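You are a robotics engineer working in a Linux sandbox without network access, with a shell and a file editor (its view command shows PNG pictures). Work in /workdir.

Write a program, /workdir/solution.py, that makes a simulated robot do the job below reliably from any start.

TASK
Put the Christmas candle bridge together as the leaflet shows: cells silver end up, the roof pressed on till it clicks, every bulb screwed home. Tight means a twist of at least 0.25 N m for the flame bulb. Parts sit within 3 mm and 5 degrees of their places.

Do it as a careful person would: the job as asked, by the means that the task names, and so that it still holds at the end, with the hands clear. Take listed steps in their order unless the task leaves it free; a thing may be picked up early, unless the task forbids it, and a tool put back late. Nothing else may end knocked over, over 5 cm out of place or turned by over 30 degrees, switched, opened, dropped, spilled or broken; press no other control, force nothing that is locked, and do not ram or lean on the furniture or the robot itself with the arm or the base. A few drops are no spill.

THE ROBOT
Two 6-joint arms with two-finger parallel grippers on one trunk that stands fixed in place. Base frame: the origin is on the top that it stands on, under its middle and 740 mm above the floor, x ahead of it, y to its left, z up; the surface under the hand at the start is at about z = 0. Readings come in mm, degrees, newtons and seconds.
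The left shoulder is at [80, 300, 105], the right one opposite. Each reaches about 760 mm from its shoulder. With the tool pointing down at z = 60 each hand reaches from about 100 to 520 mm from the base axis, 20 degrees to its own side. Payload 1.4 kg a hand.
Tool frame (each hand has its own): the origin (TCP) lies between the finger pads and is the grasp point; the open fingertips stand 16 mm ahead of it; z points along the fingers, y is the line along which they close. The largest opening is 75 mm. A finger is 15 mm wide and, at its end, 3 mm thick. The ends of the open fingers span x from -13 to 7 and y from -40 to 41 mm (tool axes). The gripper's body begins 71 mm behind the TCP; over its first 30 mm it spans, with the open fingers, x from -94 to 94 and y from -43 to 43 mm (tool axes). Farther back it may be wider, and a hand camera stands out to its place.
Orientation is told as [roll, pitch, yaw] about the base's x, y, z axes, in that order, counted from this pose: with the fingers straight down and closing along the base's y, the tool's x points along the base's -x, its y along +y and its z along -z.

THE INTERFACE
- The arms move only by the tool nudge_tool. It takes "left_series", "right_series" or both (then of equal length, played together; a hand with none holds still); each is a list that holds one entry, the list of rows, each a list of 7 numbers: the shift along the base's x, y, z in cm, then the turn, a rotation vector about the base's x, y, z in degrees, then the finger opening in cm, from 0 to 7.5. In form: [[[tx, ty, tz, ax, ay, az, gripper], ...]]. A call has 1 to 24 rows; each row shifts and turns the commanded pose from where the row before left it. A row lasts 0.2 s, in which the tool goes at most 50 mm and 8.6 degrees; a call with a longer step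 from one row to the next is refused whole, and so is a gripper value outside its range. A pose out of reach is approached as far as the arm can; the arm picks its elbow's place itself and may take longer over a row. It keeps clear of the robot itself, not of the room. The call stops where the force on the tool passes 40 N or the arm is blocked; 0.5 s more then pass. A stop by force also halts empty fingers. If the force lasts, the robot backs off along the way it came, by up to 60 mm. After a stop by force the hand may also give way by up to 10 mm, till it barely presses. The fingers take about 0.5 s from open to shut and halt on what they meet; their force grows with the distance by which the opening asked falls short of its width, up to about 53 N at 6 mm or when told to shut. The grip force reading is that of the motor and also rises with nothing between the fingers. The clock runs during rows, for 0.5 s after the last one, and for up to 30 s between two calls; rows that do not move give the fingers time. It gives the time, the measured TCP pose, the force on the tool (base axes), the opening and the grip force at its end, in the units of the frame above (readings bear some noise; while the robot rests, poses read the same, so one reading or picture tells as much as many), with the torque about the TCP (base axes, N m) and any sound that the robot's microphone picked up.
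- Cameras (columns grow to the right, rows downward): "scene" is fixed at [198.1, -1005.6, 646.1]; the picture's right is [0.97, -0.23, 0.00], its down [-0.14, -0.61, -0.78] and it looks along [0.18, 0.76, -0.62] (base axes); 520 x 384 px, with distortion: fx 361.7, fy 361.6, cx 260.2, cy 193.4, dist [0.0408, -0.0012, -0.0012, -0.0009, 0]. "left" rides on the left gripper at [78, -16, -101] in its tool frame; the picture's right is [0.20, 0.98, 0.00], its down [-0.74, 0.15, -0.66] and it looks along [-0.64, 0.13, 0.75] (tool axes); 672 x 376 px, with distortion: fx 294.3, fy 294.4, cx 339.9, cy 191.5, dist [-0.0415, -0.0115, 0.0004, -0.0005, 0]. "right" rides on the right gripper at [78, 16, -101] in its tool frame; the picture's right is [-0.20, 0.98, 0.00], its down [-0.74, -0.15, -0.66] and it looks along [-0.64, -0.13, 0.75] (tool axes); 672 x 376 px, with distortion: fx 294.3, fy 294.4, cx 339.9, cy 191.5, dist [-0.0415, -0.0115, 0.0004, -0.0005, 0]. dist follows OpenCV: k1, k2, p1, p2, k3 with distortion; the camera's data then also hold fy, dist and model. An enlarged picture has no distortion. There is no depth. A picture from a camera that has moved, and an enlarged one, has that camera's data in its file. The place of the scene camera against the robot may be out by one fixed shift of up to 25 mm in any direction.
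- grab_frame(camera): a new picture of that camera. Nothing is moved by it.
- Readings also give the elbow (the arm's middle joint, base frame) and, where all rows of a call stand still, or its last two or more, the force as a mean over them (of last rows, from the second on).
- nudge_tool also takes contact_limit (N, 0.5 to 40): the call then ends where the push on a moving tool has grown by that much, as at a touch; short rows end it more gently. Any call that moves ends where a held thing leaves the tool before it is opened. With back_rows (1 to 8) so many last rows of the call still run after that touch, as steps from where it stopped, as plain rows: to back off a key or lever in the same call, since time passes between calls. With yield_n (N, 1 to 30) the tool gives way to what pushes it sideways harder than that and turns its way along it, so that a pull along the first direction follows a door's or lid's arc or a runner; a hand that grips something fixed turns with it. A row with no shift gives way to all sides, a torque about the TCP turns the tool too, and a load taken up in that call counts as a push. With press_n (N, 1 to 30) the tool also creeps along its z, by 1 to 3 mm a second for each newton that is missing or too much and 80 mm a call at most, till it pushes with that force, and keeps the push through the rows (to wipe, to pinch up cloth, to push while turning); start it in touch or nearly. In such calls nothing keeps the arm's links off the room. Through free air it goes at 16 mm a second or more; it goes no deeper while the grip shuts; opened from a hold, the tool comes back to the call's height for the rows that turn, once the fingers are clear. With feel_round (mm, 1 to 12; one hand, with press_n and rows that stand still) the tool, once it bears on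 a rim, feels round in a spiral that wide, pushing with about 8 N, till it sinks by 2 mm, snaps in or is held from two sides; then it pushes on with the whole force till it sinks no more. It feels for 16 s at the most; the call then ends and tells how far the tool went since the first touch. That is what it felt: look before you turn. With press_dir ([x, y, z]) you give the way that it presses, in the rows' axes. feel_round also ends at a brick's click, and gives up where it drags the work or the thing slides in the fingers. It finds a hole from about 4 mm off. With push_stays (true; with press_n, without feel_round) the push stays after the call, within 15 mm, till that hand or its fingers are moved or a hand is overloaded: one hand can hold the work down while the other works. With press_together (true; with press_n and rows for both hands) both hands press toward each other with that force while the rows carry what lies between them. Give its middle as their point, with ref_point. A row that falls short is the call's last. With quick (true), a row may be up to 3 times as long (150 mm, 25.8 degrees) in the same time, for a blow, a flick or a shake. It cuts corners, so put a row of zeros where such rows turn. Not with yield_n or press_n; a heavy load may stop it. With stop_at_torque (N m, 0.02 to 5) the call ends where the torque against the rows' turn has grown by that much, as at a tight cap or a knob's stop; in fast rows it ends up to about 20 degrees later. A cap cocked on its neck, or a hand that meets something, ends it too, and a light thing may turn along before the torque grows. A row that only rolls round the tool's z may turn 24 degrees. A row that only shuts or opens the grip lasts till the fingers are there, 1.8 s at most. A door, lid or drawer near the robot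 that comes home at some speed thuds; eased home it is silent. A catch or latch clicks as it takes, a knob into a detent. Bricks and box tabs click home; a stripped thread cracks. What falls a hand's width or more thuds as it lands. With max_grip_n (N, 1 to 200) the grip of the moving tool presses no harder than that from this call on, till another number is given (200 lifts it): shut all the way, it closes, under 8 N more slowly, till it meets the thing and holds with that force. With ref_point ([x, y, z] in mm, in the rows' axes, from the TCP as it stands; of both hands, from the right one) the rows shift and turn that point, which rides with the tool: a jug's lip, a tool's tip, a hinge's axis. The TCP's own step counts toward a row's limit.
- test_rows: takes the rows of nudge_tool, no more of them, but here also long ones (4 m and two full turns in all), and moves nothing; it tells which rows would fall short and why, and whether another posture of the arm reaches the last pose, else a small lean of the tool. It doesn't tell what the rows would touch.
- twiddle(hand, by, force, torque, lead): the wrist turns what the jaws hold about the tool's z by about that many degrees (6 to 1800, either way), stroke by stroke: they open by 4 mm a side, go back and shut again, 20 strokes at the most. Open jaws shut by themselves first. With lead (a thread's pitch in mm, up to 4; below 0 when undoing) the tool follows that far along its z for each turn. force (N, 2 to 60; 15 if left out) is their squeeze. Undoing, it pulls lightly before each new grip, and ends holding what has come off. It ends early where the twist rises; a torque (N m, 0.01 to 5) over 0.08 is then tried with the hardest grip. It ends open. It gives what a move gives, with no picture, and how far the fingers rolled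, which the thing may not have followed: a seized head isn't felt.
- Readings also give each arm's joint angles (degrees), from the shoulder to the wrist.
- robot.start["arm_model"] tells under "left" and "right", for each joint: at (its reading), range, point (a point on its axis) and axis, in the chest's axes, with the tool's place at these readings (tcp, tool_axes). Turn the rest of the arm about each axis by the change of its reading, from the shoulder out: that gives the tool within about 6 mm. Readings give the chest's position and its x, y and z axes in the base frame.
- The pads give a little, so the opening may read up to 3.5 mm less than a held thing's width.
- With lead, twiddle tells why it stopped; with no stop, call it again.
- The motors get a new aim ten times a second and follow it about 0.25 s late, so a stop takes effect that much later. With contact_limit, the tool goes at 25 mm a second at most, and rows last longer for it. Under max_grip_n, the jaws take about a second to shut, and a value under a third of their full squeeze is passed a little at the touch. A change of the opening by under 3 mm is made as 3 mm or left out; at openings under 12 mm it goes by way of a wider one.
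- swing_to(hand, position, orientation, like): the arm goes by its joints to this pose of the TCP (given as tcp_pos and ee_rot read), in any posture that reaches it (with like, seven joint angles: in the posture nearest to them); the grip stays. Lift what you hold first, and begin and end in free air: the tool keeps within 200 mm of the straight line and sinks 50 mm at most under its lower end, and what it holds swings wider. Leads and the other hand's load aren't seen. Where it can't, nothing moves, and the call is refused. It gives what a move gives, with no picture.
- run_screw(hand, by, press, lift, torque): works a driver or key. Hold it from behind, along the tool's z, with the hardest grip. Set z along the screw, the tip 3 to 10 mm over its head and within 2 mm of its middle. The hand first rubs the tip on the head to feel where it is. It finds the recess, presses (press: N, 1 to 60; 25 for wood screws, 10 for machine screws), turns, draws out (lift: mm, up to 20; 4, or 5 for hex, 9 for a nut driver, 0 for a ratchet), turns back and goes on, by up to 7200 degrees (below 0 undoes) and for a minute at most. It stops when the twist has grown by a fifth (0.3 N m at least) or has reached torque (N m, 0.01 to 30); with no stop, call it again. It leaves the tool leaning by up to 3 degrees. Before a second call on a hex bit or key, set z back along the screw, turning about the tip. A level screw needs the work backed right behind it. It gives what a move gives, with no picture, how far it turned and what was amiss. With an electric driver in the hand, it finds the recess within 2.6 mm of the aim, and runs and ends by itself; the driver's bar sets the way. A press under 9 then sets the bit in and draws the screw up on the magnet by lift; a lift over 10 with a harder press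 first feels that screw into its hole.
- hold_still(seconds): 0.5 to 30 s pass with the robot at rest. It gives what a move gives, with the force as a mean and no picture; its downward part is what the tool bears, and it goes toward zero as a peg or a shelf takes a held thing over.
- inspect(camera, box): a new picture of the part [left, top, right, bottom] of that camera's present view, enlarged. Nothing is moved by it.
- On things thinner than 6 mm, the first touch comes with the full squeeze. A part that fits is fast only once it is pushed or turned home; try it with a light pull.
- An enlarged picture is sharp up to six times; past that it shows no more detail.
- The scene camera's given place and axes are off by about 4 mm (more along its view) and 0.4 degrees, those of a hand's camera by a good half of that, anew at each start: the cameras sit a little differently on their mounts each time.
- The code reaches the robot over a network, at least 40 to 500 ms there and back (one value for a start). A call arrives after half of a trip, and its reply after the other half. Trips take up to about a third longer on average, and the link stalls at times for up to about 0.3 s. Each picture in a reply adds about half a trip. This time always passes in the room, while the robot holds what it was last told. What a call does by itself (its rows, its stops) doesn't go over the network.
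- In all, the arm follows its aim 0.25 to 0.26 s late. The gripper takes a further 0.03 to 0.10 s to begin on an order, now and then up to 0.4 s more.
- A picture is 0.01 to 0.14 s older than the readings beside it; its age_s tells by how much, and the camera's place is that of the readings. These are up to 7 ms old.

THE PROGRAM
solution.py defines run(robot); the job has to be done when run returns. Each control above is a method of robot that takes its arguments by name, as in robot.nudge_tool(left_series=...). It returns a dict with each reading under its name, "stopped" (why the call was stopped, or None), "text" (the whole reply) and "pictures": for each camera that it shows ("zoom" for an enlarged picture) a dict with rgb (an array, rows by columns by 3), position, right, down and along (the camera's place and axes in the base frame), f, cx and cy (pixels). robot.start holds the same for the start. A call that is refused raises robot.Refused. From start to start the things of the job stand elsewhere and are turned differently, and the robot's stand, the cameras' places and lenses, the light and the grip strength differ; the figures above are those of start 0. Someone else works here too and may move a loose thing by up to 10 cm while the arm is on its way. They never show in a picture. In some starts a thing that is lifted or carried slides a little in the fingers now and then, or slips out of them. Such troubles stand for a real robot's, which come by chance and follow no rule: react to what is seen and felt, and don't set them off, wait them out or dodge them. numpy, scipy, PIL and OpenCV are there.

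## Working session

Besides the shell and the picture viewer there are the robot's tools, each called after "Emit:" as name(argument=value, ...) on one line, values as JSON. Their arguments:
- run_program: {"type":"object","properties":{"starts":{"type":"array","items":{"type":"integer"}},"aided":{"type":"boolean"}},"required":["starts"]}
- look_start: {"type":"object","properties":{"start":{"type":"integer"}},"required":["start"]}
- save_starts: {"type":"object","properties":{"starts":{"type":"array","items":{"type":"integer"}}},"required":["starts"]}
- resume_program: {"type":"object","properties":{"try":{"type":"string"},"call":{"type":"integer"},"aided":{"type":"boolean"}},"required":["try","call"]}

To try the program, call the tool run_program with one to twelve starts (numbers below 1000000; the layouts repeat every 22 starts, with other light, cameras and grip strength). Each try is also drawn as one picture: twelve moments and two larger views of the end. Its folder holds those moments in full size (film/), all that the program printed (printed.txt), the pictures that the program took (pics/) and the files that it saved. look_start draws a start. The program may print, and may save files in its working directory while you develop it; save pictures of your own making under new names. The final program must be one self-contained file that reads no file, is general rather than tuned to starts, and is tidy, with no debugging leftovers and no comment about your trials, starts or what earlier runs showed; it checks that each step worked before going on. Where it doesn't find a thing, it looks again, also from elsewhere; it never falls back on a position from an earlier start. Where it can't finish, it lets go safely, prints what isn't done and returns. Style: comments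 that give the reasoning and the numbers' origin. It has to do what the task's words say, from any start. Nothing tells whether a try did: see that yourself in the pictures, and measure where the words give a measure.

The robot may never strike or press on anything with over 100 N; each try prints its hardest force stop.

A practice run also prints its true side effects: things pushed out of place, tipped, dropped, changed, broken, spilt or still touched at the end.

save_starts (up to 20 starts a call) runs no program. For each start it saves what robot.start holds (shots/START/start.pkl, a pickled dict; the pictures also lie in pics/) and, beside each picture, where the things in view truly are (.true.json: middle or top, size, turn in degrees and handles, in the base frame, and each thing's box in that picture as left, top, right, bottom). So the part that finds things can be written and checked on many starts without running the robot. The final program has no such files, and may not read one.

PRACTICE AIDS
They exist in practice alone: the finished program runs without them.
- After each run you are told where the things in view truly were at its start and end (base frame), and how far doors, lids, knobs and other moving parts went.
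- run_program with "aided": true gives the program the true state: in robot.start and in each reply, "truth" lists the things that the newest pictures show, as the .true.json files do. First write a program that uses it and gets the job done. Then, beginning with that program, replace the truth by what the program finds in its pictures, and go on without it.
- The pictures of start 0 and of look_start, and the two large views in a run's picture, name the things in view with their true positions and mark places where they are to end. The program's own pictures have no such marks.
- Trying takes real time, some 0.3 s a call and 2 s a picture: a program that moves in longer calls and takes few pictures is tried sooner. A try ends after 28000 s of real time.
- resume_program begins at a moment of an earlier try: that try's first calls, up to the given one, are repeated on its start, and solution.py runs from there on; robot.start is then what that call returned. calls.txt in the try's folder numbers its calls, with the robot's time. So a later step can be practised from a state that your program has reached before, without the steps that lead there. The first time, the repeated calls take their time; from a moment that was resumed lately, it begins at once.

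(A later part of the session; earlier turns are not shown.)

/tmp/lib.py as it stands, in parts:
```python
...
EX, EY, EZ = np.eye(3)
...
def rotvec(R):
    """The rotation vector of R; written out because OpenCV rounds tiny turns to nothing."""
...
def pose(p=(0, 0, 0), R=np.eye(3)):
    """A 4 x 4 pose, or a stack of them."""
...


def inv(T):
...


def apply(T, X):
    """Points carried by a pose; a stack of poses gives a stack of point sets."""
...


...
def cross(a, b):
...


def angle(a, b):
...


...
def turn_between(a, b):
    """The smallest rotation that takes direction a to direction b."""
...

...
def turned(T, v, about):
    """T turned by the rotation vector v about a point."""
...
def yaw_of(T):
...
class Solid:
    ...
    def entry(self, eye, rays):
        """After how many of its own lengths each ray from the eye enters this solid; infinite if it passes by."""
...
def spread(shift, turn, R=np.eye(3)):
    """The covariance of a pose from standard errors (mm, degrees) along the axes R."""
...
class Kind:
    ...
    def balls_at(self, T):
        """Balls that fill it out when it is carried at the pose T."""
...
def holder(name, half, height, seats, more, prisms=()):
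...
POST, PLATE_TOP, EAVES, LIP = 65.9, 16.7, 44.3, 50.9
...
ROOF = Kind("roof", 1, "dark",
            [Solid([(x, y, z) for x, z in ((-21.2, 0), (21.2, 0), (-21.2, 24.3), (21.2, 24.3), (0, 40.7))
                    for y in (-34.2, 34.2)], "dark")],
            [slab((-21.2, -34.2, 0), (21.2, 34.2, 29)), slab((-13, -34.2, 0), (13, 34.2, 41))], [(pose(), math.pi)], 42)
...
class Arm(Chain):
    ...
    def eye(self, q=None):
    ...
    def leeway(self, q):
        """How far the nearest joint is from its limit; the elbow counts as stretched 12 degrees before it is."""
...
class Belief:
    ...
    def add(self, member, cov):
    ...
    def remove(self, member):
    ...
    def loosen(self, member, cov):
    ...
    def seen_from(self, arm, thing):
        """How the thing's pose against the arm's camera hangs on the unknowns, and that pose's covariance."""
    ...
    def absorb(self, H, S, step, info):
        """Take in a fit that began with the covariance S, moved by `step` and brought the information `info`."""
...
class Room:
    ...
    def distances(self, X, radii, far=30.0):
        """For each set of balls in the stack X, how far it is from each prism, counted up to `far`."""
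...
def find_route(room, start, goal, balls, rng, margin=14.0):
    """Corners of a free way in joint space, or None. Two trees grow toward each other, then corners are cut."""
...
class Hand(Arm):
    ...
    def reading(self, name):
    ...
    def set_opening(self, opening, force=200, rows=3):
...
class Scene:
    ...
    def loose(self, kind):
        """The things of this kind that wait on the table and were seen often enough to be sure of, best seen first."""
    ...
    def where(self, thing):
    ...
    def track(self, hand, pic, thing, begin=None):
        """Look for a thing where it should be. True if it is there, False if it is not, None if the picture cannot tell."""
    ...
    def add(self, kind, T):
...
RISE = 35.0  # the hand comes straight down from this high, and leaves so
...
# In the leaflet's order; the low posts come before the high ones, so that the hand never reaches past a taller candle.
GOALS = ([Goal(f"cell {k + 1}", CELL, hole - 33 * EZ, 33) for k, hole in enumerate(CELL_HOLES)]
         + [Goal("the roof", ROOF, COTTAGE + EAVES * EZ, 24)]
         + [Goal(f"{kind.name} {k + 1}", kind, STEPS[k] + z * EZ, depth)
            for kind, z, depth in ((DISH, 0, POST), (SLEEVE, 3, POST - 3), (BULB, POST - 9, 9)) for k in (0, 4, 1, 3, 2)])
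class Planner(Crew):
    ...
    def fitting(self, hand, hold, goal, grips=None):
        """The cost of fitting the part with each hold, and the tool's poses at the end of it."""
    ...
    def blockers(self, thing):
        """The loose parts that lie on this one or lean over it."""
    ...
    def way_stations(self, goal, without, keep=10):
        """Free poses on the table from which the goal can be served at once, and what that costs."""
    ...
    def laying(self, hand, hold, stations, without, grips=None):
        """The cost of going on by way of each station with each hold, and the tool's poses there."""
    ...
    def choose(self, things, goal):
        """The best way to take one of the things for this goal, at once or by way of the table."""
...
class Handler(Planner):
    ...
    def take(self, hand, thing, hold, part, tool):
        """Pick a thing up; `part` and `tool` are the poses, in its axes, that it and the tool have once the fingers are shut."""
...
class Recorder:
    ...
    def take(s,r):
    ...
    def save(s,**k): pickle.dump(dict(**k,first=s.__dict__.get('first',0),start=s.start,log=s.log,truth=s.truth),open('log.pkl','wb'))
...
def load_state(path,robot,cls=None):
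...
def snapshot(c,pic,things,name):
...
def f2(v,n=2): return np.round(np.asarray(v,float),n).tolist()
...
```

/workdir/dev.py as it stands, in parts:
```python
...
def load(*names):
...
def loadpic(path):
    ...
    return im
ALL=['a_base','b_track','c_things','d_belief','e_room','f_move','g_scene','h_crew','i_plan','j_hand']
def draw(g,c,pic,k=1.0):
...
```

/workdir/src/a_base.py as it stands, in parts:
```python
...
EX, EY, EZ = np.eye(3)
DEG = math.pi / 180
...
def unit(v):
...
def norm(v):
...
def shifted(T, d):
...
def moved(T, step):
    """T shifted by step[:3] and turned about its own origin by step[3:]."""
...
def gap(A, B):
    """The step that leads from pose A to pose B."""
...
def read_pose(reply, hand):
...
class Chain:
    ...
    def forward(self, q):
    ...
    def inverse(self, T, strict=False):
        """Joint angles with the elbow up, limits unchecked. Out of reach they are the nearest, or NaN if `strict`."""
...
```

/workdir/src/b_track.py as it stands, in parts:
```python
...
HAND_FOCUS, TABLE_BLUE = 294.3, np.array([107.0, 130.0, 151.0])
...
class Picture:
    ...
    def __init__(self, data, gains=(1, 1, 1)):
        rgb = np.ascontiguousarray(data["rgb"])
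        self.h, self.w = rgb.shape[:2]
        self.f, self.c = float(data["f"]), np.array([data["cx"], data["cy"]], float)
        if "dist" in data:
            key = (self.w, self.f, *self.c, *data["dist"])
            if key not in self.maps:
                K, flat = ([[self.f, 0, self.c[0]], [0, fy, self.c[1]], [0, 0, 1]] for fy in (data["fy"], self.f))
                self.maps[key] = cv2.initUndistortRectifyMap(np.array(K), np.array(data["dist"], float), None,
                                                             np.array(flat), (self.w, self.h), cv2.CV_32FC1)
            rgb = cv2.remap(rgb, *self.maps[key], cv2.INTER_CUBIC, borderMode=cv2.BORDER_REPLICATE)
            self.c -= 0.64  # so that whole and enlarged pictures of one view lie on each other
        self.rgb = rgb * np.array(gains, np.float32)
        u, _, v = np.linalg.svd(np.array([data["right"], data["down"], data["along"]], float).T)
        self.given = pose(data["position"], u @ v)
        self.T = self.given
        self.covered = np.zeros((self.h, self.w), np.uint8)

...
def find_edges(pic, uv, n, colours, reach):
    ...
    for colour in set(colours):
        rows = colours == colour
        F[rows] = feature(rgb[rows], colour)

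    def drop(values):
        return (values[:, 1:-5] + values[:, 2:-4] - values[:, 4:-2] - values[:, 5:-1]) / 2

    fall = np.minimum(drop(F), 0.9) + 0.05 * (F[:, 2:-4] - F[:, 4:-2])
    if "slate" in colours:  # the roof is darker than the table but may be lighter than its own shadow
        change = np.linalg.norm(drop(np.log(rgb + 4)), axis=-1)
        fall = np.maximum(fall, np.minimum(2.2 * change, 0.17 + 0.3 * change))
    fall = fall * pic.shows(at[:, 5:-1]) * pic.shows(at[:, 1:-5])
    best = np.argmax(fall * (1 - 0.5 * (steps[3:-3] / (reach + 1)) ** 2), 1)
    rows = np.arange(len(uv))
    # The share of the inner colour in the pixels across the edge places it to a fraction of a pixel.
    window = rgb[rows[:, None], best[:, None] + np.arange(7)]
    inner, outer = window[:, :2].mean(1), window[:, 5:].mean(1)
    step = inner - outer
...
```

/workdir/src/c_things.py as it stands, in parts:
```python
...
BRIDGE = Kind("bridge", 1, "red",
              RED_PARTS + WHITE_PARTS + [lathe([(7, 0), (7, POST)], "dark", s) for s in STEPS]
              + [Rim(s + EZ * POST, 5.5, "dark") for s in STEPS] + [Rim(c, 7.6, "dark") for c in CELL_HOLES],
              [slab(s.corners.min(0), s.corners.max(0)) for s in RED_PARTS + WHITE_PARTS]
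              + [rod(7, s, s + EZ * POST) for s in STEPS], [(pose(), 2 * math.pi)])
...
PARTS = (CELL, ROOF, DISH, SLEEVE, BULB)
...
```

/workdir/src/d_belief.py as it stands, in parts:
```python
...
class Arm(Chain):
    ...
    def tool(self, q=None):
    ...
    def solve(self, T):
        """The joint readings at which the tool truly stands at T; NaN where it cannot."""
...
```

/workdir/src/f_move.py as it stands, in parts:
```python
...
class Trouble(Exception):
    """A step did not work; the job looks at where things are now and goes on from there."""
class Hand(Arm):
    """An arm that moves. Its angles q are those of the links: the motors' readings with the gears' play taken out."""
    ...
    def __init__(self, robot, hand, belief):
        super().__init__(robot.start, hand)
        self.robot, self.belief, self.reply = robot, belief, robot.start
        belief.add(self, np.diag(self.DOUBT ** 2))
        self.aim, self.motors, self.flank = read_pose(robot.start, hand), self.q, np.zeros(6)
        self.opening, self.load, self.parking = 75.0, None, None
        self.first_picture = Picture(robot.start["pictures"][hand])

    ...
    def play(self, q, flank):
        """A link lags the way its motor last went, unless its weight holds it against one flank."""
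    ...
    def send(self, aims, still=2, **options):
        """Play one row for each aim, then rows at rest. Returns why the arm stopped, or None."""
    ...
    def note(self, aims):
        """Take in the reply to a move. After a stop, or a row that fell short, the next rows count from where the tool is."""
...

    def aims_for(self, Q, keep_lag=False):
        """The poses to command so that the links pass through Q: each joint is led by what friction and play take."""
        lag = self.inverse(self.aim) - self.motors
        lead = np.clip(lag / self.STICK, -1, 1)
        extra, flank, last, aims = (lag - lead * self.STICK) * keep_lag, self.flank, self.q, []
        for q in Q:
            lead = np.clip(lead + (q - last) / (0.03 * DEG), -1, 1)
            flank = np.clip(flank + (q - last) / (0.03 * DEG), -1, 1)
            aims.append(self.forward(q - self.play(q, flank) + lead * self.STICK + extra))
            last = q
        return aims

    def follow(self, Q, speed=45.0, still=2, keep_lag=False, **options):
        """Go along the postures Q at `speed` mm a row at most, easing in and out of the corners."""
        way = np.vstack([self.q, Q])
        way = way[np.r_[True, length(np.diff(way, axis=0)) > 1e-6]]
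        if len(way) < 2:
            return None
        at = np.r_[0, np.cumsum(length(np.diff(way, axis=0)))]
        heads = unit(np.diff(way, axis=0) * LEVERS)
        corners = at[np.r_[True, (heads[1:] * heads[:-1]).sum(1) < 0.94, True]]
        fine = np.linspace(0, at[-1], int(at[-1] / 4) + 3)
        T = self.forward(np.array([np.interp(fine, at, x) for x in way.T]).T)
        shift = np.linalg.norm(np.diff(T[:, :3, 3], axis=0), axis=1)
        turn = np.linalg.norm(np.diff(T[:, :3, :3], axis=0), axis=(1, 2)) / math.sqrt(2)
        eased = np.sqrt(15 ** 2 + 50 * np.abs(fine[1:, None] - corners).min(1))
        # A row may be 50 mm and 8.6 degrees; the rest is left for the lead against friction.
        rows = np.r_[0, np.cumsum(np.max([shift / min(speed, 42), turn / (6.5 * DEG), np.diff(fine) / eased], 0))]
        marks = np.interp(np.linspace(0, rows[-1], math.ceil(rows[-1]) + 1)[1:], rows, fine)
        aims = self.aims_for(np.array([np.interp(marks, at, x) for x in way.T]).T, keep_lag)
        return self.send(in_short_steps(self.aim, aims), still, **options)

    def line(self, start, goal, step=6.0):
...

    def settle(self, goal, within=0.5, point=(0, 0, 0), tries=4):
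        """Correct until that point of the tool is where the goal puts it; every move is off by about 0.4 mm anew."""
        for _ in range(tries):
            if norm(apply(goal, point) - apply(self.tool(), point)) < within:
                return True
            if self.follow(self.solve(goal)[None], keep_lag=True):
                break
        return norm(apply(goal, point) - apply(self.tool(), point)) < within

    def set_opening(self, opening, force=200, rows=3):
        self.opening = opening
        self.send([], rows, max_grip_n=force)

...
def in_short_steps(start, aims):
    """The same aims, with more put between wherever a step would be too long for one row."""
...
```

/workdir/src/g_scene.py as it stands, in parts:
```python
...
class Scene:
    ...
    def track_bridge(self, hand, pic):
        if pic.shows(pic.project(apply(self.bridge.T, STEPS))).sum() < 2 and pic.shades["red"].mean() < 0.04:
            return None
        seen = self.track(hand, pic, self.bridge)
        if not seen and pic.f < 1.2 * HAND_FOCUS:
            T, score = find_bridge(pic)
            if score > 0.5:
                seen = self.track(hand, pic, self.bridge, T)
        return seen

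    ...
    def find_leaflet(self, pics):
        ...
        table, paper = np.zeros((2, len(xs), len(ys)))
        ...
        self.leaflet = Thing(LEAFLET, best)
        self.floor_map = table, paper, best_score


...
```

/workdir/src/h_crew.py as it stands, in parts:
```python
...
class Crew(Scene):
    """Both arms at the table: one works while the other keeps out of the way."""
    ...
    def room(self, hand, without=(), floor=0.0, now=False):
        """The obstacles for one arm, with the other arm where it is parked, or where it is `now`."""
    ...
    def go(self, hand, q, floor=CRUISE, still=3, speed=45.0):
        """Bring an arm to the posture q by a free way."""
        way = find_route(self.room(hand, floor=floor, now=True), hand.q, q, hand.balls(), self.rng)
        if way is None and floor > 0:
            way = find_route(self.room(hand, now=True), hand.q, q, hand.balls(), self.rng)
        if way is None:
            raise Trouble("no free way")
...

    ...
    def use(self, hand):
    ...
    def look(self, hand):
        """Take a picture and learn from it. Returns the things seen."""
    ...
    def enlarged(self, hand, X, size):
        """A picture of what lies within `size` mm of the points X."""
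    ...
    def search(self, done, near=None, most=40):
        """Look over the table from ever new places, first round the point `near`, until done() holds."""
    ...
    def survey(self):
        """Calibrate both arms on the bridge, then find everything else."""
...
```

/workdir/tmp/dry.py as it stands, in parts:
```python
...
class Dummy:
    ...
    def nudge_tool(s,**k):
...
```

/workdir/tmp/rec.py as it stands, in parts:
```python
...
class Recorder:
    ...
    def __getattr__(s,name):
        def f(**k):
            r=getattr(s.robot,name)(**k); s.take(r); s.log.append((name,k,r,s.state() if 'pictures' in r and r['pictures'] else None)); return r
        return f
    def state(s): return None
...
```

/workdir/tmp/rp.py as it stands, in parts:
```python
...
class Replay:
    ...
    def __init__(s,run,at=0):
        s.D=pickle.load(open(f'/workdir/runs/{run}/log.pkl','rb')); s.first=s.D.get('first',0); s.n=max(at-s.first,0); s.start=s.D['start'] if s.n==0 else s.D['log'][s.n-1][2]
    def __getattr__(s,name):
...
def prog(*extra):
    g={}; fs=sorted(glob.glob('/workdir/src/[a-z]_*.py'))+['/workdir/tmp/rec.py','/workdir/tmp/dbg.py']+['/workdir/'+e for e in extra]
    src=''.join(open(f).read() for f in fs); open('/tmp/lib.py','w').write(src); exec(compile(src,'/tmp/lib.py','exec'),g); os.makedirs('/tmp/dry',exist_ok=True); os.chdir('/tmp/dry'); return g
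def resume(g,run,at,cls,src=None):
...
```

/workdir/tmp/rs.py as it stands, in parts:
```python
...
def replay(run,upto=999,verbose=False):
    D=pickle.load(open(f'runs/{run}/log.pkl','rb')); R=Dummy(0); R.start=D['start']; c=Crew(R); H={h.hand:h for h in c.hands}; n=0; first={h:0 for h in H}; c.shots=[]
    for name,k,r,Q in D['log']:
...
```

```bash
cd /workdir
./py - <<'E'
import re
p='/workdir/src/f_move.py'; s=open(p).read()
s=s.replace('''        self.opening, self.load, self.parking = 75.0, None, None
''','''        self.opening, self.load, self.parking, self.adrift = 75.0, None, None, False
''')
a=s.index('    def aims_for'); b=s.index('        way = np.vstack([self.q, Q])')
s=s[:a]+'''    def aims_for(self, Q):
        """The poses to command so that the links pass through Q: each joint is led by what friction and play take."""
        lead = np.clip((self.inverse(self.aim) - self.motors) / self.STICK, -1, 1)
        flank, last, aims = self.flank, self.q, []
        for q in Q:
            lead = np.clip(lead + (q - last) / (0.15 * DEG), -1, 1)
            flank = np.clip(flank + (q - last) / (0.15 * DEG), -1, 1)
            aims.append(self.forward(q - self.play(q, flank) + lead * self.STICK))
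            last = q
        return aims

    def follow(self, Q, speed=45.0, still=2, **options):
        """Go along the postures Q at `speed` mm a row at most, easing in and out of the corners. This ends within about 2 mm."""
'''+s[b:]
s=s.replace('''        aims = self.aims_for(np.array([np.interp(marks, at, x) for x in way.T]).T, keep_lag)
        return self.send(in_short_steps(self.aim, aims), still, **options)
''','''        aims = self.aims_for(np.array([np.interp(marks, at, x) for x in way.T]).T)
        stop = self.send(in_short_steps(self.aim, aims), still, **options)
        if still and not stop:
            # The robot does not tell where a press left its aim; where a free move ends shows it.
            astray = self.forward(self.q)[:3, 3] - T[-1, :3, 3]
            self.aim, self.adrift = shifted(self.aim, astray * (1.0 if self.adrift else 0.25)), False
        return stop
''')
a=s.index('    def settle'); b=s.index('    def set_opening')
s=s[:a]+'''    def in_readings(self, d):
        """The step that the readings take when the tool truly shifts by d."""
        step = gap(*self.forward(self.solve(shifted(self.tool(), np.outer([0, 1], d)))))
        if np.isnan(step).any():
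            raise Trouble("the arm is at the end of its reach")
        return step

    def shift(self, d):
        """A small shift, added to the aim as it is. Calls that may yield run more smoothly, and scatter half as much."""
        step, rows = self.in_readings(d), math.ceil(norm(d) / 5)
        return self.send([moved(self.aim, step * (k + 1) / rows) for k in range(rows)], yield_n=30)

    def settle(self, goal, within):
        """Shift until the point between the pads is where the goal puts it."""
        for _ in range(3):
            miss = goal[:3, 3] - self.tool()[:3, 3]
            if norm(miss) < within or self.shift(miss):
                break

    def press(self, force, **options):
        """Creep straight down until the tool pushes with this force; the arm gives by about 1 mm for 2 N."""
        way, before = unit(self.in_readings(-20 * EZ)[:3]), read_pose(self.reply, self.hand)
        self.reply = self.robot.nudge_tool(**{self.hand + "_series": [[[0] * 6 + [self.opening / 10]] * 3]},
                                           press_n=force, press_dir=way.tolist(), **options)
        went = gap(before, read_pose(self.reply, self.hand))[:3]
        aim = shifted(self.aim, way * (went @ way + force / 2 * (not self.adrift)))
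        self.adrift = True
        return self.note([aim])

'''+s[b:]
open(p,'w').write(s)

p='/workdir/src/b_track.py'; s=open(p).read()
s=s.replace('''    if "slate" in colours:  # the roof is darker than the table but may be lighter than its own shadow
''','''    # From close by any sharp step will do for an edge; so too for the roof, which may be lighter than its own shadow.
    if pic.enlarged or "slate" in colours:
''')
s=s.replace('''        self.rgb = rgb * np.array(gains, np.float32)
''','''        self.rgb, self.enlarged = rgb * np.array(gains, np.float32), "dist" not in data
''')
open(p,'w').write(s)
p='/workdir/src/g_scene.py'; s=open(p).read()
s=s.replace("pic.f < 1.2 * HAND_FOCUS","not pic.enlarged").replace("        self.floor_map = table, paper, best_score\n","")
open(p,'w').write(s)
E
grep -n "HAND_FOCUS" src/*.py; ./py - <<'E'
from dev import *
D=pickle.load(open('runs/018_start5/log.pkl','rb'))
print([ {k:v for k,v in r['pictures']['zoom'].items() if k!='rgb'} for n,k,r,_ in D['log'] if n=='inspect'][:1])
E
ls runs/013* runs/012* runs/010* -d; ls shots/0/pics; ./py tools.py tmp/a.png 1 1 $(ls runs/00*_start0/pics/*zoom*.png 2>/dev/null | head -1)
```

```text
src/b_track.py:91:HAND_FOCUS, TABLE_BLUE = 294.3, np.array([107.0, 130.0, 151.0])
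src/b_track.py:184:        kernel = cv2.getStructuringElement(cv2.MORPH_ELLIPSE, (2 * round(abs(by) * self.f / HAND_FOCUS) + 1,) * 2)
[{'position': array([ 162.3, -242.5,  180.9]), 'right': array([0.35, 0.93, 0.05]), 'down': array([ 0.62, -0.27,  0.73]), 'along': array([ 0.7 , -0.23, -0.68]), 'f': 996.1, 'cx': 342.2, 'cy': 508.0, 'age_s': 0.04}]
runs/010_start6
runs/012_start0
runs/012_start20
runs/013_start0
runs/013_start20
000_left.json
000_left.png
000_left.true.json
000_right.json
000_right.png
000_right.true.json
000_scene.json
000_scene.png
000_scene.true.jsonTraceback (most recent call last):
  File "/workdir/tools.py", line 28, in <module>
    sheet(sys.argv[4:],sys.argv[1],int(sys.argv[2]),float(sys.argv[3]))
    ~~~~~^^^^^^^^^^^^^^^^^^^^^^^^^^^^^^^^^^^^^^^^^^^^^^^^^^^^^^^^^^^^^^
  File "/workdir/tools.py", line 4, in sheet
    h=max(i.shape[0] for i in ims); w=max(i.shape[1] for i in ims)
ValueError: max() iterable argument is empty
```

```bash
cd /workdir && cat > src/j_hand.py <<'E'


# ---------------------------------------------------------------- taking a part and putting it down

def in_axes(cov, R):
    """The covariance of a pose, told in axes in which its present axes are R."""
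    B = np.kron(np.eye(2), R)
    return B @ cov @ B.T


def sliding(thing, shift, turn):
    """The covariance of a held part's pose after it has slid and turned between the pads by about so much."""
    arm = -thing.grip[:3, :3] @ thing.hold.point
    turns = np.array([EX * 0.3, EY, EZ * 0.3]) * turn * DEG
    if thing.kind is not ROOF:
        turns = turns - np.outer(turns @ thing.grip[:3, 2], thing.grip[:3, 2])
    steps = np.vstack([np.c_[np.diag([shift, 0.4 * shift, shift]), np.zeros((3, 3))], np.c_[cross(turns, arm), turns]])
    return steps.T @ steps + spread(0.01, 0.01)


class Handler(Planner):
    """Takes parts, watches them in the hand, and lets them go."""

    def straight(self, hand, *goals, speed=30.0):
        """Move the tool along straight lines through these poses."""
        Q = np.vstack([hand.line(a, b) for a, b in zip((hand.tool(), *goals), goals)])
        if hand.leeway(Q).min() < -2 * DEG:
            raise Trouble("the way is out of reach")
        self.parked.discard(hand)
        stop = hand.follow(Q, speed)
        if stop:
            raise Trouble(f"the {hand.hand} hand was stopped: {stop}")

    def lift(self, hand, height=RISE):
        """Go straight up by this much, or as far as the joints allow."""
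        Q = hand.line(hand.tool(), shifted(hand.tool(), height * EZ))
        Q = Q[np.cumprod(hand.leeway(Q) > min(hand.leeway(hand.q), 0)) > 0]
        if len(Q):
            hand.follow(Q, 30)

    def peer(self, hand, thing):
        """Look closely at a loose thing. True if it is there."""
        pic = self.enlarged(hand, apply(thing.T, thing.kind.centre), thing.kind.radius + 6)
        return bool(self.track(hand, pic, thing))

    def holds(self, hand, hold):
        """Whether the fingers stand as far apart as on a part; the pads give by up to 3.5 mm."""
        return -5 < hand.reading("finger_gap") - hold.width < 3

    def watch(self, hand, pic):
        """Fit the part in the hand, allowing for more and more slip until the picture bears it out."""
        thing, tool = hand.load, hand.tool()
        fits = []
        for shift, turn in ((0.3, 0.7), (2.5, 6), (6, 16)):
            S = in_axes(thing.grip_doubt + sliding(thing, shift, turn), tool[:3, :3])
            fit = self.fit(pic, thing, S)
            fits.append((fit.share - 0.08 * len(fits), fit, S))
            if fit.share > 0.8:
                break
        _, fit, S = max(fits, key=lambda entry: entry[0])
        if fit.hits < 12 or fit.share < 0.55:
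            return False
        thing.grip = inv(tool) @ fit.T
        thing.grip_doubt = in_axes(np.linalg.inv(np.linalg.inv(S) + fit.info), tool[:3, :3].T)
        return True

    def check_load(self, hand):
        if not self.holds(hand, hand.load.hold):
            raise Trouble(f"the {hand.load.kind.name} has left the fingers")

    def take(self, hand, thing, hold, part, tool):
        """Pick a thing up; `part` and `tool` are the poses, in its axes, that it and the tool have once the fingers are shut."""
        self.use(hand)
        skew = angle(part[:3, 2] * np.sign(part[2, 2]), EZ) if thing.kind is not ROOF else abs(yaw_of(part))
        hand.opening = min(hold.width + 12 + 25 * skew, 75)
        self.go(hand, hand.solve(shifted(thing.T @ tool, RISE * EZ)))
        before = thing.T
        seen = thing in self.look(hand)
        if thing not in self.things or not (self.peer(hand, thing) or seen) or norm(gap(before, thing.T)[:3]) > 8:
            raise Trouble(f"the {thing.kind.name} is not where it was")
        self.straight(hand, shifted(thing.T @ tool, RISE * EZ), shifted(thing.T @ tool, EZ))
        self.peer(hand, thing)
        hand.settle(thing.T @ tool, 1.2)
        hand.set_opening(0, hold.force)
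        if not self.holds(hand, hold):
            raise Trouble(f"the fingers did not close on the {thing.kind.name}")
        grip = inv(hand.tool()) @ thing.T @ part
        # The pads bring the part to their middle and turn it until it lies along them.
        point = apply(grip, hold.point)
        if hold.liked is not None:
            line = grip[:3, :3] @ (inv(part) @ tool)[:3, 1] if thing.kind is ROOF else EY - grip[:3, 2] * grip[1, 2]
            grip = turned(grip, rotvec(turn_between(unit(line), EY)), point)
        self.belief.remove(thing)
        thing.holder, thing.hold, thing.grip, hand.load = hand, hold, shifted(grip, -point[1] * EY), thing
        thing.grip_doubt = sliding(thing, 1.0, 3)
        self.lift(hand)
        self.check_load(hand)
        self.watch(hand, self.enlarged(hand, apply(self.where(thing), thing.kind.centre), thing.kind.radius + 4))

    def set_free(self, thing, T, shift, turn):
        """The thing is loose again, at about T."""
        if thing.holder:
            thing.holder.load = None
        thing.T, thing.holder, thing.place, thing.misses = T, None, None, 0
        self.belief.add(thing, spread(shift, (turn, turn, turn if thing.kind is ROOF else 0.01), T[:3, :3]))

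    def lay(self, hand, tool):
        """Put the part down on the table, where the tool has this pose."""
        thing = hand.load
        self.go(hand, hand.solve(shifted(tool, RISE * EZ)))
        self.check_load(hand)
        self.look(hand)
        balls = thing.kind.balls_at(tool @ thing.grip)
        if self.room(hand).distances(balls[None, :, :3], balls[:, 3]).min() < 5:
            raise Trouble("the spot is no longer free")
        self.straight(hand, shifted(tool, 4 * EZ))
        hand.press(3)
        hand.set_opening(min(thing.hold.width + 10, 75))
        self.set_free(thing, self.where(thing), 2.5, 4)
        self.lift(hand)
        self.look(hand)
E
cat > src/k_fit.py <<'E'


# ---------------------------------------------------------------- fitting a part to the bridge

class Fitter(Handler):
    """Parts have 0.7 mm of play and a move scatters by half of that, so each is lined up by sight and set down softly."""
    HOVER = 3.5

    def offset(self, hand, goal):
        """The held part's pose in the axes of its place."""
        return inv(self.bridge.T @ goal.place) @ self.where(hand.load)

    def jolt(self):
        """The bridge stands loose, so a touch may have moved it a little."""
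        self.belief.loosen(self.bridge, spread((0.7, 0.7, 0), (0, 0, 0.2)))

    def track_closely(self, hand, pic):
        """Fit the bridge to an enlarged picture, which shows little of its red. True if that worked."""
        H, S = self.belief.seen_from(hand, self.bridge)
        fit = self.fit(pic, self.bridge, S)
        if fit.hits < 25 or fit.share < 0.55:
            return False
        self.belief.absorb(H, S, gap(self.bridge.T, fit.T), fit.info)
        pic.T = hand.eye()
        return True

    def sight(self, hand, goal):
        """Measure the part and its seat in one enlarged picture, so that the arm's errors drop out."""
        thing = hand.load
        self.check_load(hand)
        pic = self.enlarged(hand, [apply(self.bridge.T @ goal.place, goal.depth * EZ), apply(self.where(thing), thing.kind.centre)],
                            max(0.8 * thing.kind.radius, 16))
        self.watch(hand, pic)
        if not self.track_closely(hand, pic):
            self.belief.loosen(self.bridge, spread((4, 4, 0), (0, 0, 1)))
            if self.bridge not in self.look(hand):
                raise Trouble("the bridge is not where it was")

    def line_up(self, hand, goal, turn):
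        """Bring the part just above its seat, upright and within half a millimetre."""
        for k in range(6):
            wanted = self.bridge.T @ goal.place @ pose((goal.depth + self.HOVER) * EZ) @ turn
            miss = gap(self.where(hand.load), wanted)
            if norm(miss[:2]) < 0.45 + 0.1 * k and abs(miss[2]) < 2 + 0.3 * k and norm(miss[3:]) < (1.5 + 0.5 * k) * DEG:
                break
            if norm(miss[:3]) > 8 or norm(miss[3:]) > (1.5 + 0.5 * k) * DEG:
                self.straight(hand, wanted @ inv(hand.load.grip))
            else:
                hand.shift(miss[:3] * (1, 1, 0.7))
            self.sight(hand, goal)

    def thread(self, hand, goal):
        """Bring the held part to its seat and lower it until it bears."""
        thing = hand.load
        cost, tools = self.fitting(hand, thing.hold, goal, inv(thing.grip)[None])
        k = cost[0].argmin()
        self.go(hand, hand.solve(shifted(tools[0, k], goal.rise * EZ)))
        self.check_load(hand)
        self.look(hand)
        self.sight(hand, goal)
        for attempt in range(6):
            self.line_up(hand, goal, thing.hold.turns[k])
            hand.press(5, **({"feel_round": 3} if attempt in (3, 5) else {}))
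            self.jolt()
            if self.offset(hand, goal)[2, 3] < goal.depth - 3:
                return
            self.sight(hand, goal)
            self.lift(hand, self.HOVER + 4)
            self.sight(hand, goal)
        raise Trouble(f"the {thing.kind.name} does not go in")

    def release(self, hand, goal):
        thing = hand.load
        hand.set_opening(min(thing.hold.width + 8, 75))
        thing.holder, thing.place, hand.load = None, goal.place, None
        self.lift(hand)
E
./py - <<'E'
p='/workdir/src/i_plan.py'; s=open(p).read()
s=s.replace('hole - 33 * EZ, 33)','hole - 33.9 * EZ, 33.9)').replace('COTTAGE + EAVES * EZ, 24)','COTTAGE + EAVES * EZ, LIP - EAVES)')
open(p,'w').write(s)
p='/workdir/src/h_crew.py'; s=open(p).read()
s=s.replace('''        way = find_route(self.room(hand, floor=floor, now=True), hand.q, q, hand.balls(), self.rng)
        if way is None and floor > 0:
            way = find_route(self.room(hand, now=True), hand.q, q, hand.balls(), self.rng)
''','''        if np.isnan(q).any():
            raise Trouble("out of reach")
        balls = hand.balls(None if hand.load else max(hand.opening, hand.reading("finger_gap")))
        way = find_route(self.room(hand, floor=floor, now=True), hand.q, q, balls, self.rng)
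        if way is None and floor > 0:
            way = find_route(self.room(hand, now=True), hand.q, q, balls, self.rng)
''')
open(p,'w').write(s)
p='/workdir/dev.py'; s=open(p).read()
s=s.replace("ALL=['a_base','b_track','c_things','d_belief','e_room','f_move','g_scene','h_crew','i_plan','j_hand']","ALL=[os.path.basename(f)[:-3] for f in sorted(glob.glob('/workdir/src/[a-z]_*.py'))]")
open(p,'w').write(s)
E
cat > tmp/hooks.py <<'E'

# ---- development only: logging by wrapping; everything goes to dev.txt, important lines to the print
_log=open('dev.txt','w')
def say(c,*a): print(f'[{len(c.robot.log)+c.robot.first}]',*a,file=_log,flush=True)
def tell(c,*a): say(c,*a); print(*a)
def checkpoint(c):
    n=len(c.robot.log)+c.robot.first; dump_state(c,f'state{n}.pkl'); say(c,'checkpoint',n,'t',c.hands[0].reply['t'],c.hands[1].reply['t'],'cpu',round(time.process_time()))
def wrap_(cls,name,after=None,before=None):
    f=getattr(cls,name)
    def g(self,*a,**k):
        if before: before(self,*a,**k)
        r=f(self,*a,**k)
        if after: after(self,r,*a,**k)
        return r
    setattr(cls,name,g)
_C=[]
def extras(r): return {k:v for k,v in r.items() if not k.startswith(('left_','right_','chest','text','pictures','truth','stopped')) and k!='t' and 'joints allow' not in k}
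def status(h): return f"F{f2(h.reading('ft_force'),1)} M{f2(h.reading('ft_torque'))} gap {h.reading('finger_gap')} gf {h.reading('finger_force')} {h.reply['stopped'] or ''} {extras(h.reply) or ''}"
def off_(c,hand,goal):
    M=c.offset(hand,goal); return f"{f2(M[:3,3]-goal.depth*EZ,1)} tilt {f2(np.degrees(M[:2,2]),1)}"
def lean_of(G): return round(math.degrees(math.atan2(-G[2,0],-G[2,2])))
def _enl(c,pic,*a,**k): c.pic=pic
wrap_(Crew,'enlarged',_enl)
def _fit(c,fit,pic,thing,*a,**k): c.__dict__.setdefault('fits',{})[thing.kind.name]=f'{fit.hits}/{fit.total}'
wrap_(Scene,'fit',_fit)
def _sight(c,r,hand,goal):
    say(c,'  sight',off_(c,hand,goal),c.fits[hand.load.kind.name],c.fits['bridge']); snapshot(c,c.pic,[hand.load,c.bridge],'sight')
wrap_(Fitter,'sight',_sight)
def _goal(c,hand,goal): c.goal=goal; say(c,'thread',goal.name,'lean',lean_of(inv(hand.load.grip)))
wrap_(Fitter,'thread',None,_goal)
def _press(h,r,force,**k):
    c=_C[0]; say(c,'  press',force,k or '',off_(c,h,c.goal) if h.load and getattr(c,'goal',None) else '',status(h))
wrap_(Hand,'press',_press)
def _take0(c,hand,t,hold,P,G): c.goal=None; say(c,'take',t.kind.name,hand.hand,f2(t.T[:3,3],0),'tilt',round(angle(t.T[:3,2],EZ)/DEG),'lean',lean_of(inv(P)@G),'w',hold.width); c.g0=inv(G)@P
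def _take(c,r,hand,t,*a): say(c,'  taken',f2(gap(c.g0,t.grip)*[1,1,1,57,57,57],1),c.fits[t.kind.name],status(hand)); snapshot(c,c.pic,[t],'held')
wrap_(Handler,'take',_take,_take0)
def _peer(c,r,hand,t):
    if not r: say(c,'  peer failed',c.fits.get(t.kind.name)); snapshot(c,c.pic,[t],'peerfail')
wrap_(Handler,'peer',_peer)
def _stop(h,r,aims):
    if r or extras(h.reply): say(_C[0],'  !!',h.hand,r,status(h))
wrap_(Hand,'note',_stop)
_begin=begin
def begin(*a):
    c=_begin(*a); _C[:]=[c]; return c
_dump=dump_state
def dump_state(c,path): c.__dict__.pop('pic',None); _dump(c,path)
def fetch(c,goal):
    for leg in range(4):
        things=c.loose(goal.kind)
        if not things: c.search(lambda:c.loose(goal.kind)); things=c.loose(goal.kind)
        best,st=c.choose([t for t in things if not c.blockers(t)] or things,goal); cost,hand,t,hold,P,G=best; say(c,goal.name,'cost',round(cost,1))
        c.take(hand,t,hold,P,G); G=inv(t.grip)[None]
        f=c.fitting(hand,hold,goal,G)[0].min()
        if st is None and f<10: return hand
        l,tools=c.laying(hand,hold,st or c.way_stations(goal,[]),[],G)
        if f<=l.min(initial=np.inf): return hand
        k=np.unravel_index(l.argmin(),l.shape); say(c,'lay',f2(tools[k][:3,3],0),f,l.min()); c.lay(hand,tools[k])
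def done_look(c,hand,t):
    pic=c.enlarged(hand,apply(c.where(t),t.kind.centre),t.kind.radius+14); c.track_closely(hand,pic)
    fit=c.fit(pic,t,spread(2,2)); snapshot(c,pic,[t,c.bridge],'done'); M=inv(c.where(t))@fit.T; say(c,'  done',fit.hits,fit.total,f2(M[:3,3],1),f2(np.degrees(M[:2,2]),1))
E
cat > tmp/m5.py <<'E'
def run(robot):
    c=begin(robot,Fitter)
    try:
        c.survey(); checkpoint(c)
        for goal in (GOALS[:5]+GOALS[7:9]+GOALS[12:13]):
            hand=fetch(c,goal); t=hand.load; c.thread(hand,goal)
            if goal.kind is ROOF:
                hand.set_opening(0,50)
                for f in (12,18,24,30): hand.press(f)
            else: hand.press(10)
            c.release(hand,goal); done_look(c,hand,t); checkpoint(c)
    except Exception: traceback.print_exc()
    c.robot.save()
E
cat > b.sh <<'E'
#!/bin/bash
cd /workdir; ./build.sh src/[a-z]_*.py tmp/rec.py tmp/dbg.py tmp/hooks.py "$@"
E
sed -i "s#'/workdir/tmp/dbg.py'\]#'/workdir/tmp/dbg.py','/workdir/tmp/hooks.py']#; s#exec(compile(src,'/tmp/lib.py','exec'),g); os.makedirs('/tmp/dry',exist_ok=True); os.chdir('/tmp/dry');#os.makedirs('/tmp/dry',exist_ok=True); os.chdir('/tmp/dry'); exec(compile(src,'/tmp/lib.py','exec'),g);#" tmp/rp.py; ./b.sh tmp/m5.py; cat tmp/dry.py; python3 -m pyflakes solution.py 2>/dev/null | head
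```

```text
# dry run of solution.py against a kinematic dummy that returns stale pictures: catches plain coding errors
from dev import *
import runpy,copy
from scipy.spatial.transform import Rotation
g=load('a_base')
class Dummy:
    class Refused(Exception): pass
    def __init__(s,n):
        s.start=pickle.load(open(f'/workdir/shots/{n}/start.pkl','rb')); s.r={k:v for k,v in s.start.items() if k!='pictures'}; s.T={h:g['read_pose'](s.start,h) for h in g['HANDS']}; s.n=0
    def nudge_tool(s,**k):
        s.n+=1; s.r=dict(s.r,text='')
        for h in g['HANDS']:
            for row in k.get(h+'_series',[[]])[0]:
                assert np.isfinite(row).all() and np.linalg.norm(row[:3])<=5 and np.linalg.norm(row[3:6])<=8.6 and 0<=row[6]<=7.5,row
                s.T[h]=g['moved'](s.T[h],np.r_[np.array(row[:3])*10,np.radians(row[3:6])]); s.r[h+'_finger_gap']=row[6]*10
            s.r[h+'_tcp_pos']=s.T[h][:3,3].tolist(); s.r[h+'_ee_rot']=Rotation.from_matrix(s.T[h][:3,:3]@g['DOWN']).as_euler('xyz',degrees=True).tolist()
        return s.r
    def grab_frame(s,camera): return dict(pictures={camera:{**s.start['pictures'][camera],'rgb':s.start['pictures'][camera]['rgb']*0}})
    def inspect(s,camera,box): return dict(pictures={'zoom':s.start['pictures'][camera]})
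if __name__=='__main__':
    os.makedirs('/tmp/dry',exist_ok=True); os.chdir('/tmp/dry'); R=Dummy(int(sys.argv[1])); t=time.time(); runpy.run_path('/workdir/solution.py')['run'](R); print(R.n,'calls',time.time()-t)
```

```bash
cd /workdir && cat > tmp/dry3.py <<'E'
# dry run of the dev program from a saved survey, with perception stubbed: ./py tmp/dry3.py STATE extra.py CLASS
from rp import *
from dry import Dummy
g=prog(sys.argv[2]); globals().update({k:v for k,v in g.items() if k[0]!='_'})
class D2(Dummy):
    def nudge_tool(s,**k):
        h=[h for h in c.hands if h.hand+'_series' in k][0]
        if 'press_n' in k:
            d=4.0 if not(h.load and getattr(c,'goal',None)) else c.offset(h,c.goal)[2,3]
            s.T[h.hand]=shifted(s.T[h.hand],np.array(k['press_dir'])*d)
        r=super().nudge_tool(**k); r['t']=1
        if h.opening==0 and getattr(c,'w',0): r[h.hand+'_finger_gap']=c.w
        return r
R=D2(int(sys.argv[1])); rec=Recorder(R); rec.first=0; c=load_state(f'/workdir/states/s{sys.argv[1]}.pkl',rec,g[sys.argv[3]]); g['_C'][:]=[c]
for h in c.hands: h.adrift=False; h.aim=R.T[h.hand]=h.forward(h.q); h.motors=h.q; h.reply=R.r
c.fits={k.name:'' for k in PARTS+(BRIDGE,)}
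Crew.survey=lambda c:None; Crew.look=lambda c,h:list(c.things); Handler.peer=lambda *a:True; Handler.watch=lambda *a:True; Fitter.track_closely=lambda *a:True; Handler.holds=lambda *a:True
t0=Handler.take
def tk(c,hand,t,hold,*a): c.w=hold.width; t0(c,hand,t,hold,*a)
Handler.take=tk; g['snapshot']=lambda *a:None; g['checkpoint']=lambda c:None; g['begin']=lambda *a:c; rec.save=lambda **k:None
if len(sys.argv)>4: exec(sys.argv[4])
t=time.time(); g['run'](R); print(R.n,'calls',time.time()-t)
E
./py tmp/dry3.py 5 tmp/m5.py Fitter; cut -c1-150 /tmp/dry/dev.txt | head -30
```

```text
109 calls 4.8007729053497314
[0] cell 1 cost 1.3
[0] take cell right [130.0, -113.0, -0.0] tilt 0 lean 5 w 14
[1]   !! left None F[-0.3, 0.0, 0.4] M[-0.01, 0.0, 0.02] gap 75.0 gf 0.0  {'arm_model': {'left': {'at': [0.26, 24.83, 0.0, 72.89, 81.77, 89.63, 0.79],
[2]   !! right None F[-1.1, 0.8, -0.5] M[0.03, 0.03, -0.04] gap 26.0 gf 0.1  {'arm_model': {'left': {'at': [0.26, 24.83, 0.0, 72.89, 81.77, 89.63, 0.7
[3]   !! right None F[-1.1, 0.8, -0.5] M[0.03, 0.03, -0.04] gap 26.0 gf 0.1  {'arm_model': {'left': {'at': [0.26, 24.83, 0.0, 72.89, 81.77, 89.63, 0.7
[4]   !! right None F[-1.1, 0.8, -0.5] M[0.03, 0.03, -0.04] gap 26.0 gf 0.1  {'arm_model': {'left': {'at': [0.26, 24.83, 0.0, 72.89, 81.77, 89.63, 0.7
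[5]   !! right None F[-1.1, 0.8, -0.5] M[0.03, 0.03, -0.04] gap 26.0 gf 0.1  {'arm_model': {'left': {'at': [0.26, 24.83, 0.0, 72.89, 81.77, 89.63, 0.7
[6]   !! right None F[-1.1, 0.8, -0.5] M[0.03, 0.03, -0.04] gap 26.0 gf 0.1  {'arm_model': {'left': {'at': [0.26, 24.83, 0.0, 72.89, 81.77, 89.63, 0.7
[7]   !! right None F[-1.1, 0.8, -0.5] M[0.03, 0.03, -0.04] gap 14.0 gf 0.1  {'arm_model': {'left': {'at': [0.26, 24.83, 0.0, 72.89, 81.77, 89.63, 0.7
[8]   !! right None F[-1.1, 0.8, -0.5] M[0.03, 0.03, -0.04] gap 14.0 gf 0.1  {'arm_model': {'left': {'at': [0.26, 24.83, 0.0, 72.89, 81.77, 89.63, 0.7
[9]   taken [1.4, -0.0, -0.1, -0.0, 0.5, -0.4]  F[-1.1, 0.8, -0.5] M[0.03, 0.03, -0.04] gap 14.0 gf 0.1  {'arm_model': {'left': {'at': [0.26, 24.83, 0
[9] thread cell 1 lean 6
[10]   !! right None F[-1.1, 0.8, -0.5] M[0.03, 0.03, -0.04] gap 14.0 gf 0.1  {'arm_model': {'left': {'at': [0.26, 24.83, 0.0, 72.89, 81.77, 89.63, 0.
[11]   sight [3.6, -0.8, 9.5] tilt [-0.5, 0.3]  
[12]   !! right None F[-1.1, 0.8, -0.5] M[0.03, 0.03, -0.04] gap 14.0 gf 0.1  {'arm_model': {'left': {'at': [0.26, 24.83, 0.0, 72.89, 81.77, 89.63, 0.
[13]   sight [0.5, -1.2, 5.3] tilt [-0.5, 0.3]  
[14]   !! right None F[-1.1, 0.8, -0.5] M[0.03, 0.03, -0.04] gap 14.0 gf 0.1  {'arm_model': {'left': {'at': [0.26, 24.83, 0.0, 72.89, 81.77, 89.63, 0.
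[15]   sight [0.0, -0.0, 4.0] tilt [-0.5, 0.3]  
[16]   !! right None F[-1.1, 0.8, -0.5] M[0.03, 0.03, -0.04] gap 14.0 gf 0.1  {'arm_model': {'left': {'at': [0.26, 24.83, 0.0, 72.89, 81.77, 89.63, 0.
[16]   press 5  [-0.2, -0.1, -33.9] tilt [-0.5, 0.3] F[-1.1, 0.8, -0.5] M[0.03, 0.03, -0.04] gap 14.0 gf 0.1  {'arm_model': {'left': {'at': [0.26, 24.
[17]   !! right None F[-1.1, 0.8, -0.5] M[0.03, 0.03, -0.04] gap 14.0 gf 0.1  {'arm_model': {'left': {'at': [0.26, 24.83, 0.0, 72.89, 81.77, 89.63, 0.
[17]   press 10  [-0.2, -0.1, -33.9] tilt [-0.5, 0.3] F[-1.1, 0.8, -0.5] M[0.03, 0.03, -0.04] gap 14.0 gf 0.1  {'arm_model': {'left': {'at': [0.26, 24
[18]   !! right None F[-1.1, 0.8, -0.5] M[0.03, 0.03, -0.04] gap 22.0 gf 0.1  {'arm_model': {'left': {'at': [0.26, 24.83, 0.0, 72.89, 81.77, 89.63, 0.
[19]   !! right None F[-1.1, 0.8, -0.5] M[0.03, 0.03, -0.04] gap 22.0 gf 0.1  {'arm_model': {'left': {'at': [0.26, 24.83, 0.0, 72.89, 81.77, 89.63, 0.
[20]   done 0 19 [0.0, 0.0, 0.0] [0.0, 0.0]
[20] cell 2 cost 1.3
[20] take cell right [249.0, -273.0, 0.0] tilt 0 lean 5 w 14
[21]   !! right None F[-1.1, 0.8, -0.5] M[0.03, 0.03, -0.04] gap 26.0 gf 0.1  {'arm_model': {'left': {'at': [0.26, 24.83, 0.0, 72.89, 81.77, 89.63, 0.
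[22]   !! right None F[-1.1, 0.8, -0.5] M[0.03, 0.03, -0.04] gap 26.0 gf 0.1  {'arm_model': {'left': {'at': [0.26, 24.83, 0.0, 72.89, 81.77, 89.63, 0.
[23]   !! right None F[-1.1, 0.8, -0.5] M[0.03, 0.03, -0.04] gap 26.0 gf 0.1  {'arm_model': {'left': {'at': [0.26, 24.83, 0.0, 72.89, 81.77, 89.63, 0.
```

```bash
cd /workdir && ls runs/018_start5/pics | head -8; ls runs/018_start5/pics | tail -4; ls runs/019_start5/pics | head -6; du -sh runs; df -h /workdir | tail -1; ./py - <<'E'
from dev import *
D=pickle.load(open('runs/018_start5/log.pkl','rb'))
print([(i+1,list(r['pictures'])) for i,(n,k,r,_) in enumerate(D['log']) if r.get('pictures')][:5],len([1 for n,k,r,_ in D['log'] if r.get('pictures')]))
i=[i for i,(n,k,r,_) in enumerate(D['log']) if r.get('pictures')][-1]; print(i+1)
f=sorted(glob.glob('runs/018_start5/pics/*.png'))[-1]; print(f,np.abs(loadpic(f)['rgb'].astype(int)-D['log'][i][2]['pictures']['zoom']['rgb']).max())
E
```

```text
000_left.json
000_left.png
000_right.json
000_right.png
000_scene.json
000_scene.png
005_right.json
005_right.png
156_zoom.json
156_zoom.png
160_zoom.json
160_zoom.png
103_zoom.json
103_zoom.png
107_zoom.json
107_zoom.png
110_zoom.json
110_zoom.png
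1.6G	runs
/dev/vda        252G  3.3G   78G   4% /
[(4, ['right']), (7, ['right']), (9, ['right']), (12, ['right']), (16, ['right'])] 50
133
runs/018_start5/pics/160_zoom.png 0
```

```bash
cd /workdir && ./py - <<'E'
p='/workdir/tmp/rec.py'; s=open(p).read()
s=s.replace("s.log.append((name,k,r,s.state() if 'pictures' in r and r['pictures'] else None)); return r","s.log.append((name,k,{**{a:b for a,b in r.items() if a!='truth'},'pictures':{c:{a:b for a,b in p.items() if a!='rgb'} for c,p in r.get('pictures',{}).items()}},s.state() if r.get('pictures') else None)); return r")
open(p,'w').write(s)
p='/workdir/dev.py'; s=open(p).read()
s+='''
class LazyPic(dict):
    def __missing__(s,k):
        if k!='rgb': raise KeyError(k)
        return cv2.cvtColor(cv2.imread(s.path),cv2.COLOR_BGR2RGB)
def loadlog(run):
    D=pickle.load(open(f'/workdir/runs/{run}/log.pkl','rb'))
    fs=sorted((f for f in glob.glob(f'/workdir/runs/{run}/pics/*.png') if not os.path.basename(f).startswith('000')),key=lambda f:int(os.path.basename(f).split('_')[0]))
    P=[(r['pictures'],c) for n,k,r,_ in D['log'] for c in r.get('pictures',{})]
    for (d,c),f in zip(P,fs[len(fs)-len(P):]):
        assert c in f; d[c]=LazyPic(d[c]); d[c].path=f
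    return D
'''
open(p,'w').write(s)
import re
for p in ('tmp/rp.py','tmp/rs.py'):
    s=open(p).read(); s=s.replace("pickle.load(open(f'/workdir/runs/{run}/log.pkl','rb'))","loadlog(run)").replace("pickle.load(open(f'runs/{run}/log.pkl','rb'))","loadlog(run)"); open(p,'w').write(s)
E
./b.sh tmp/m5.py; (sleep 420; free -m > tmp/mem.txt; ps aux --sort=-rss | head -8 | cut -c1-150 >> tmp/mem.txt) >/dev/null 2>&1 &
```

```text
(no output)
```

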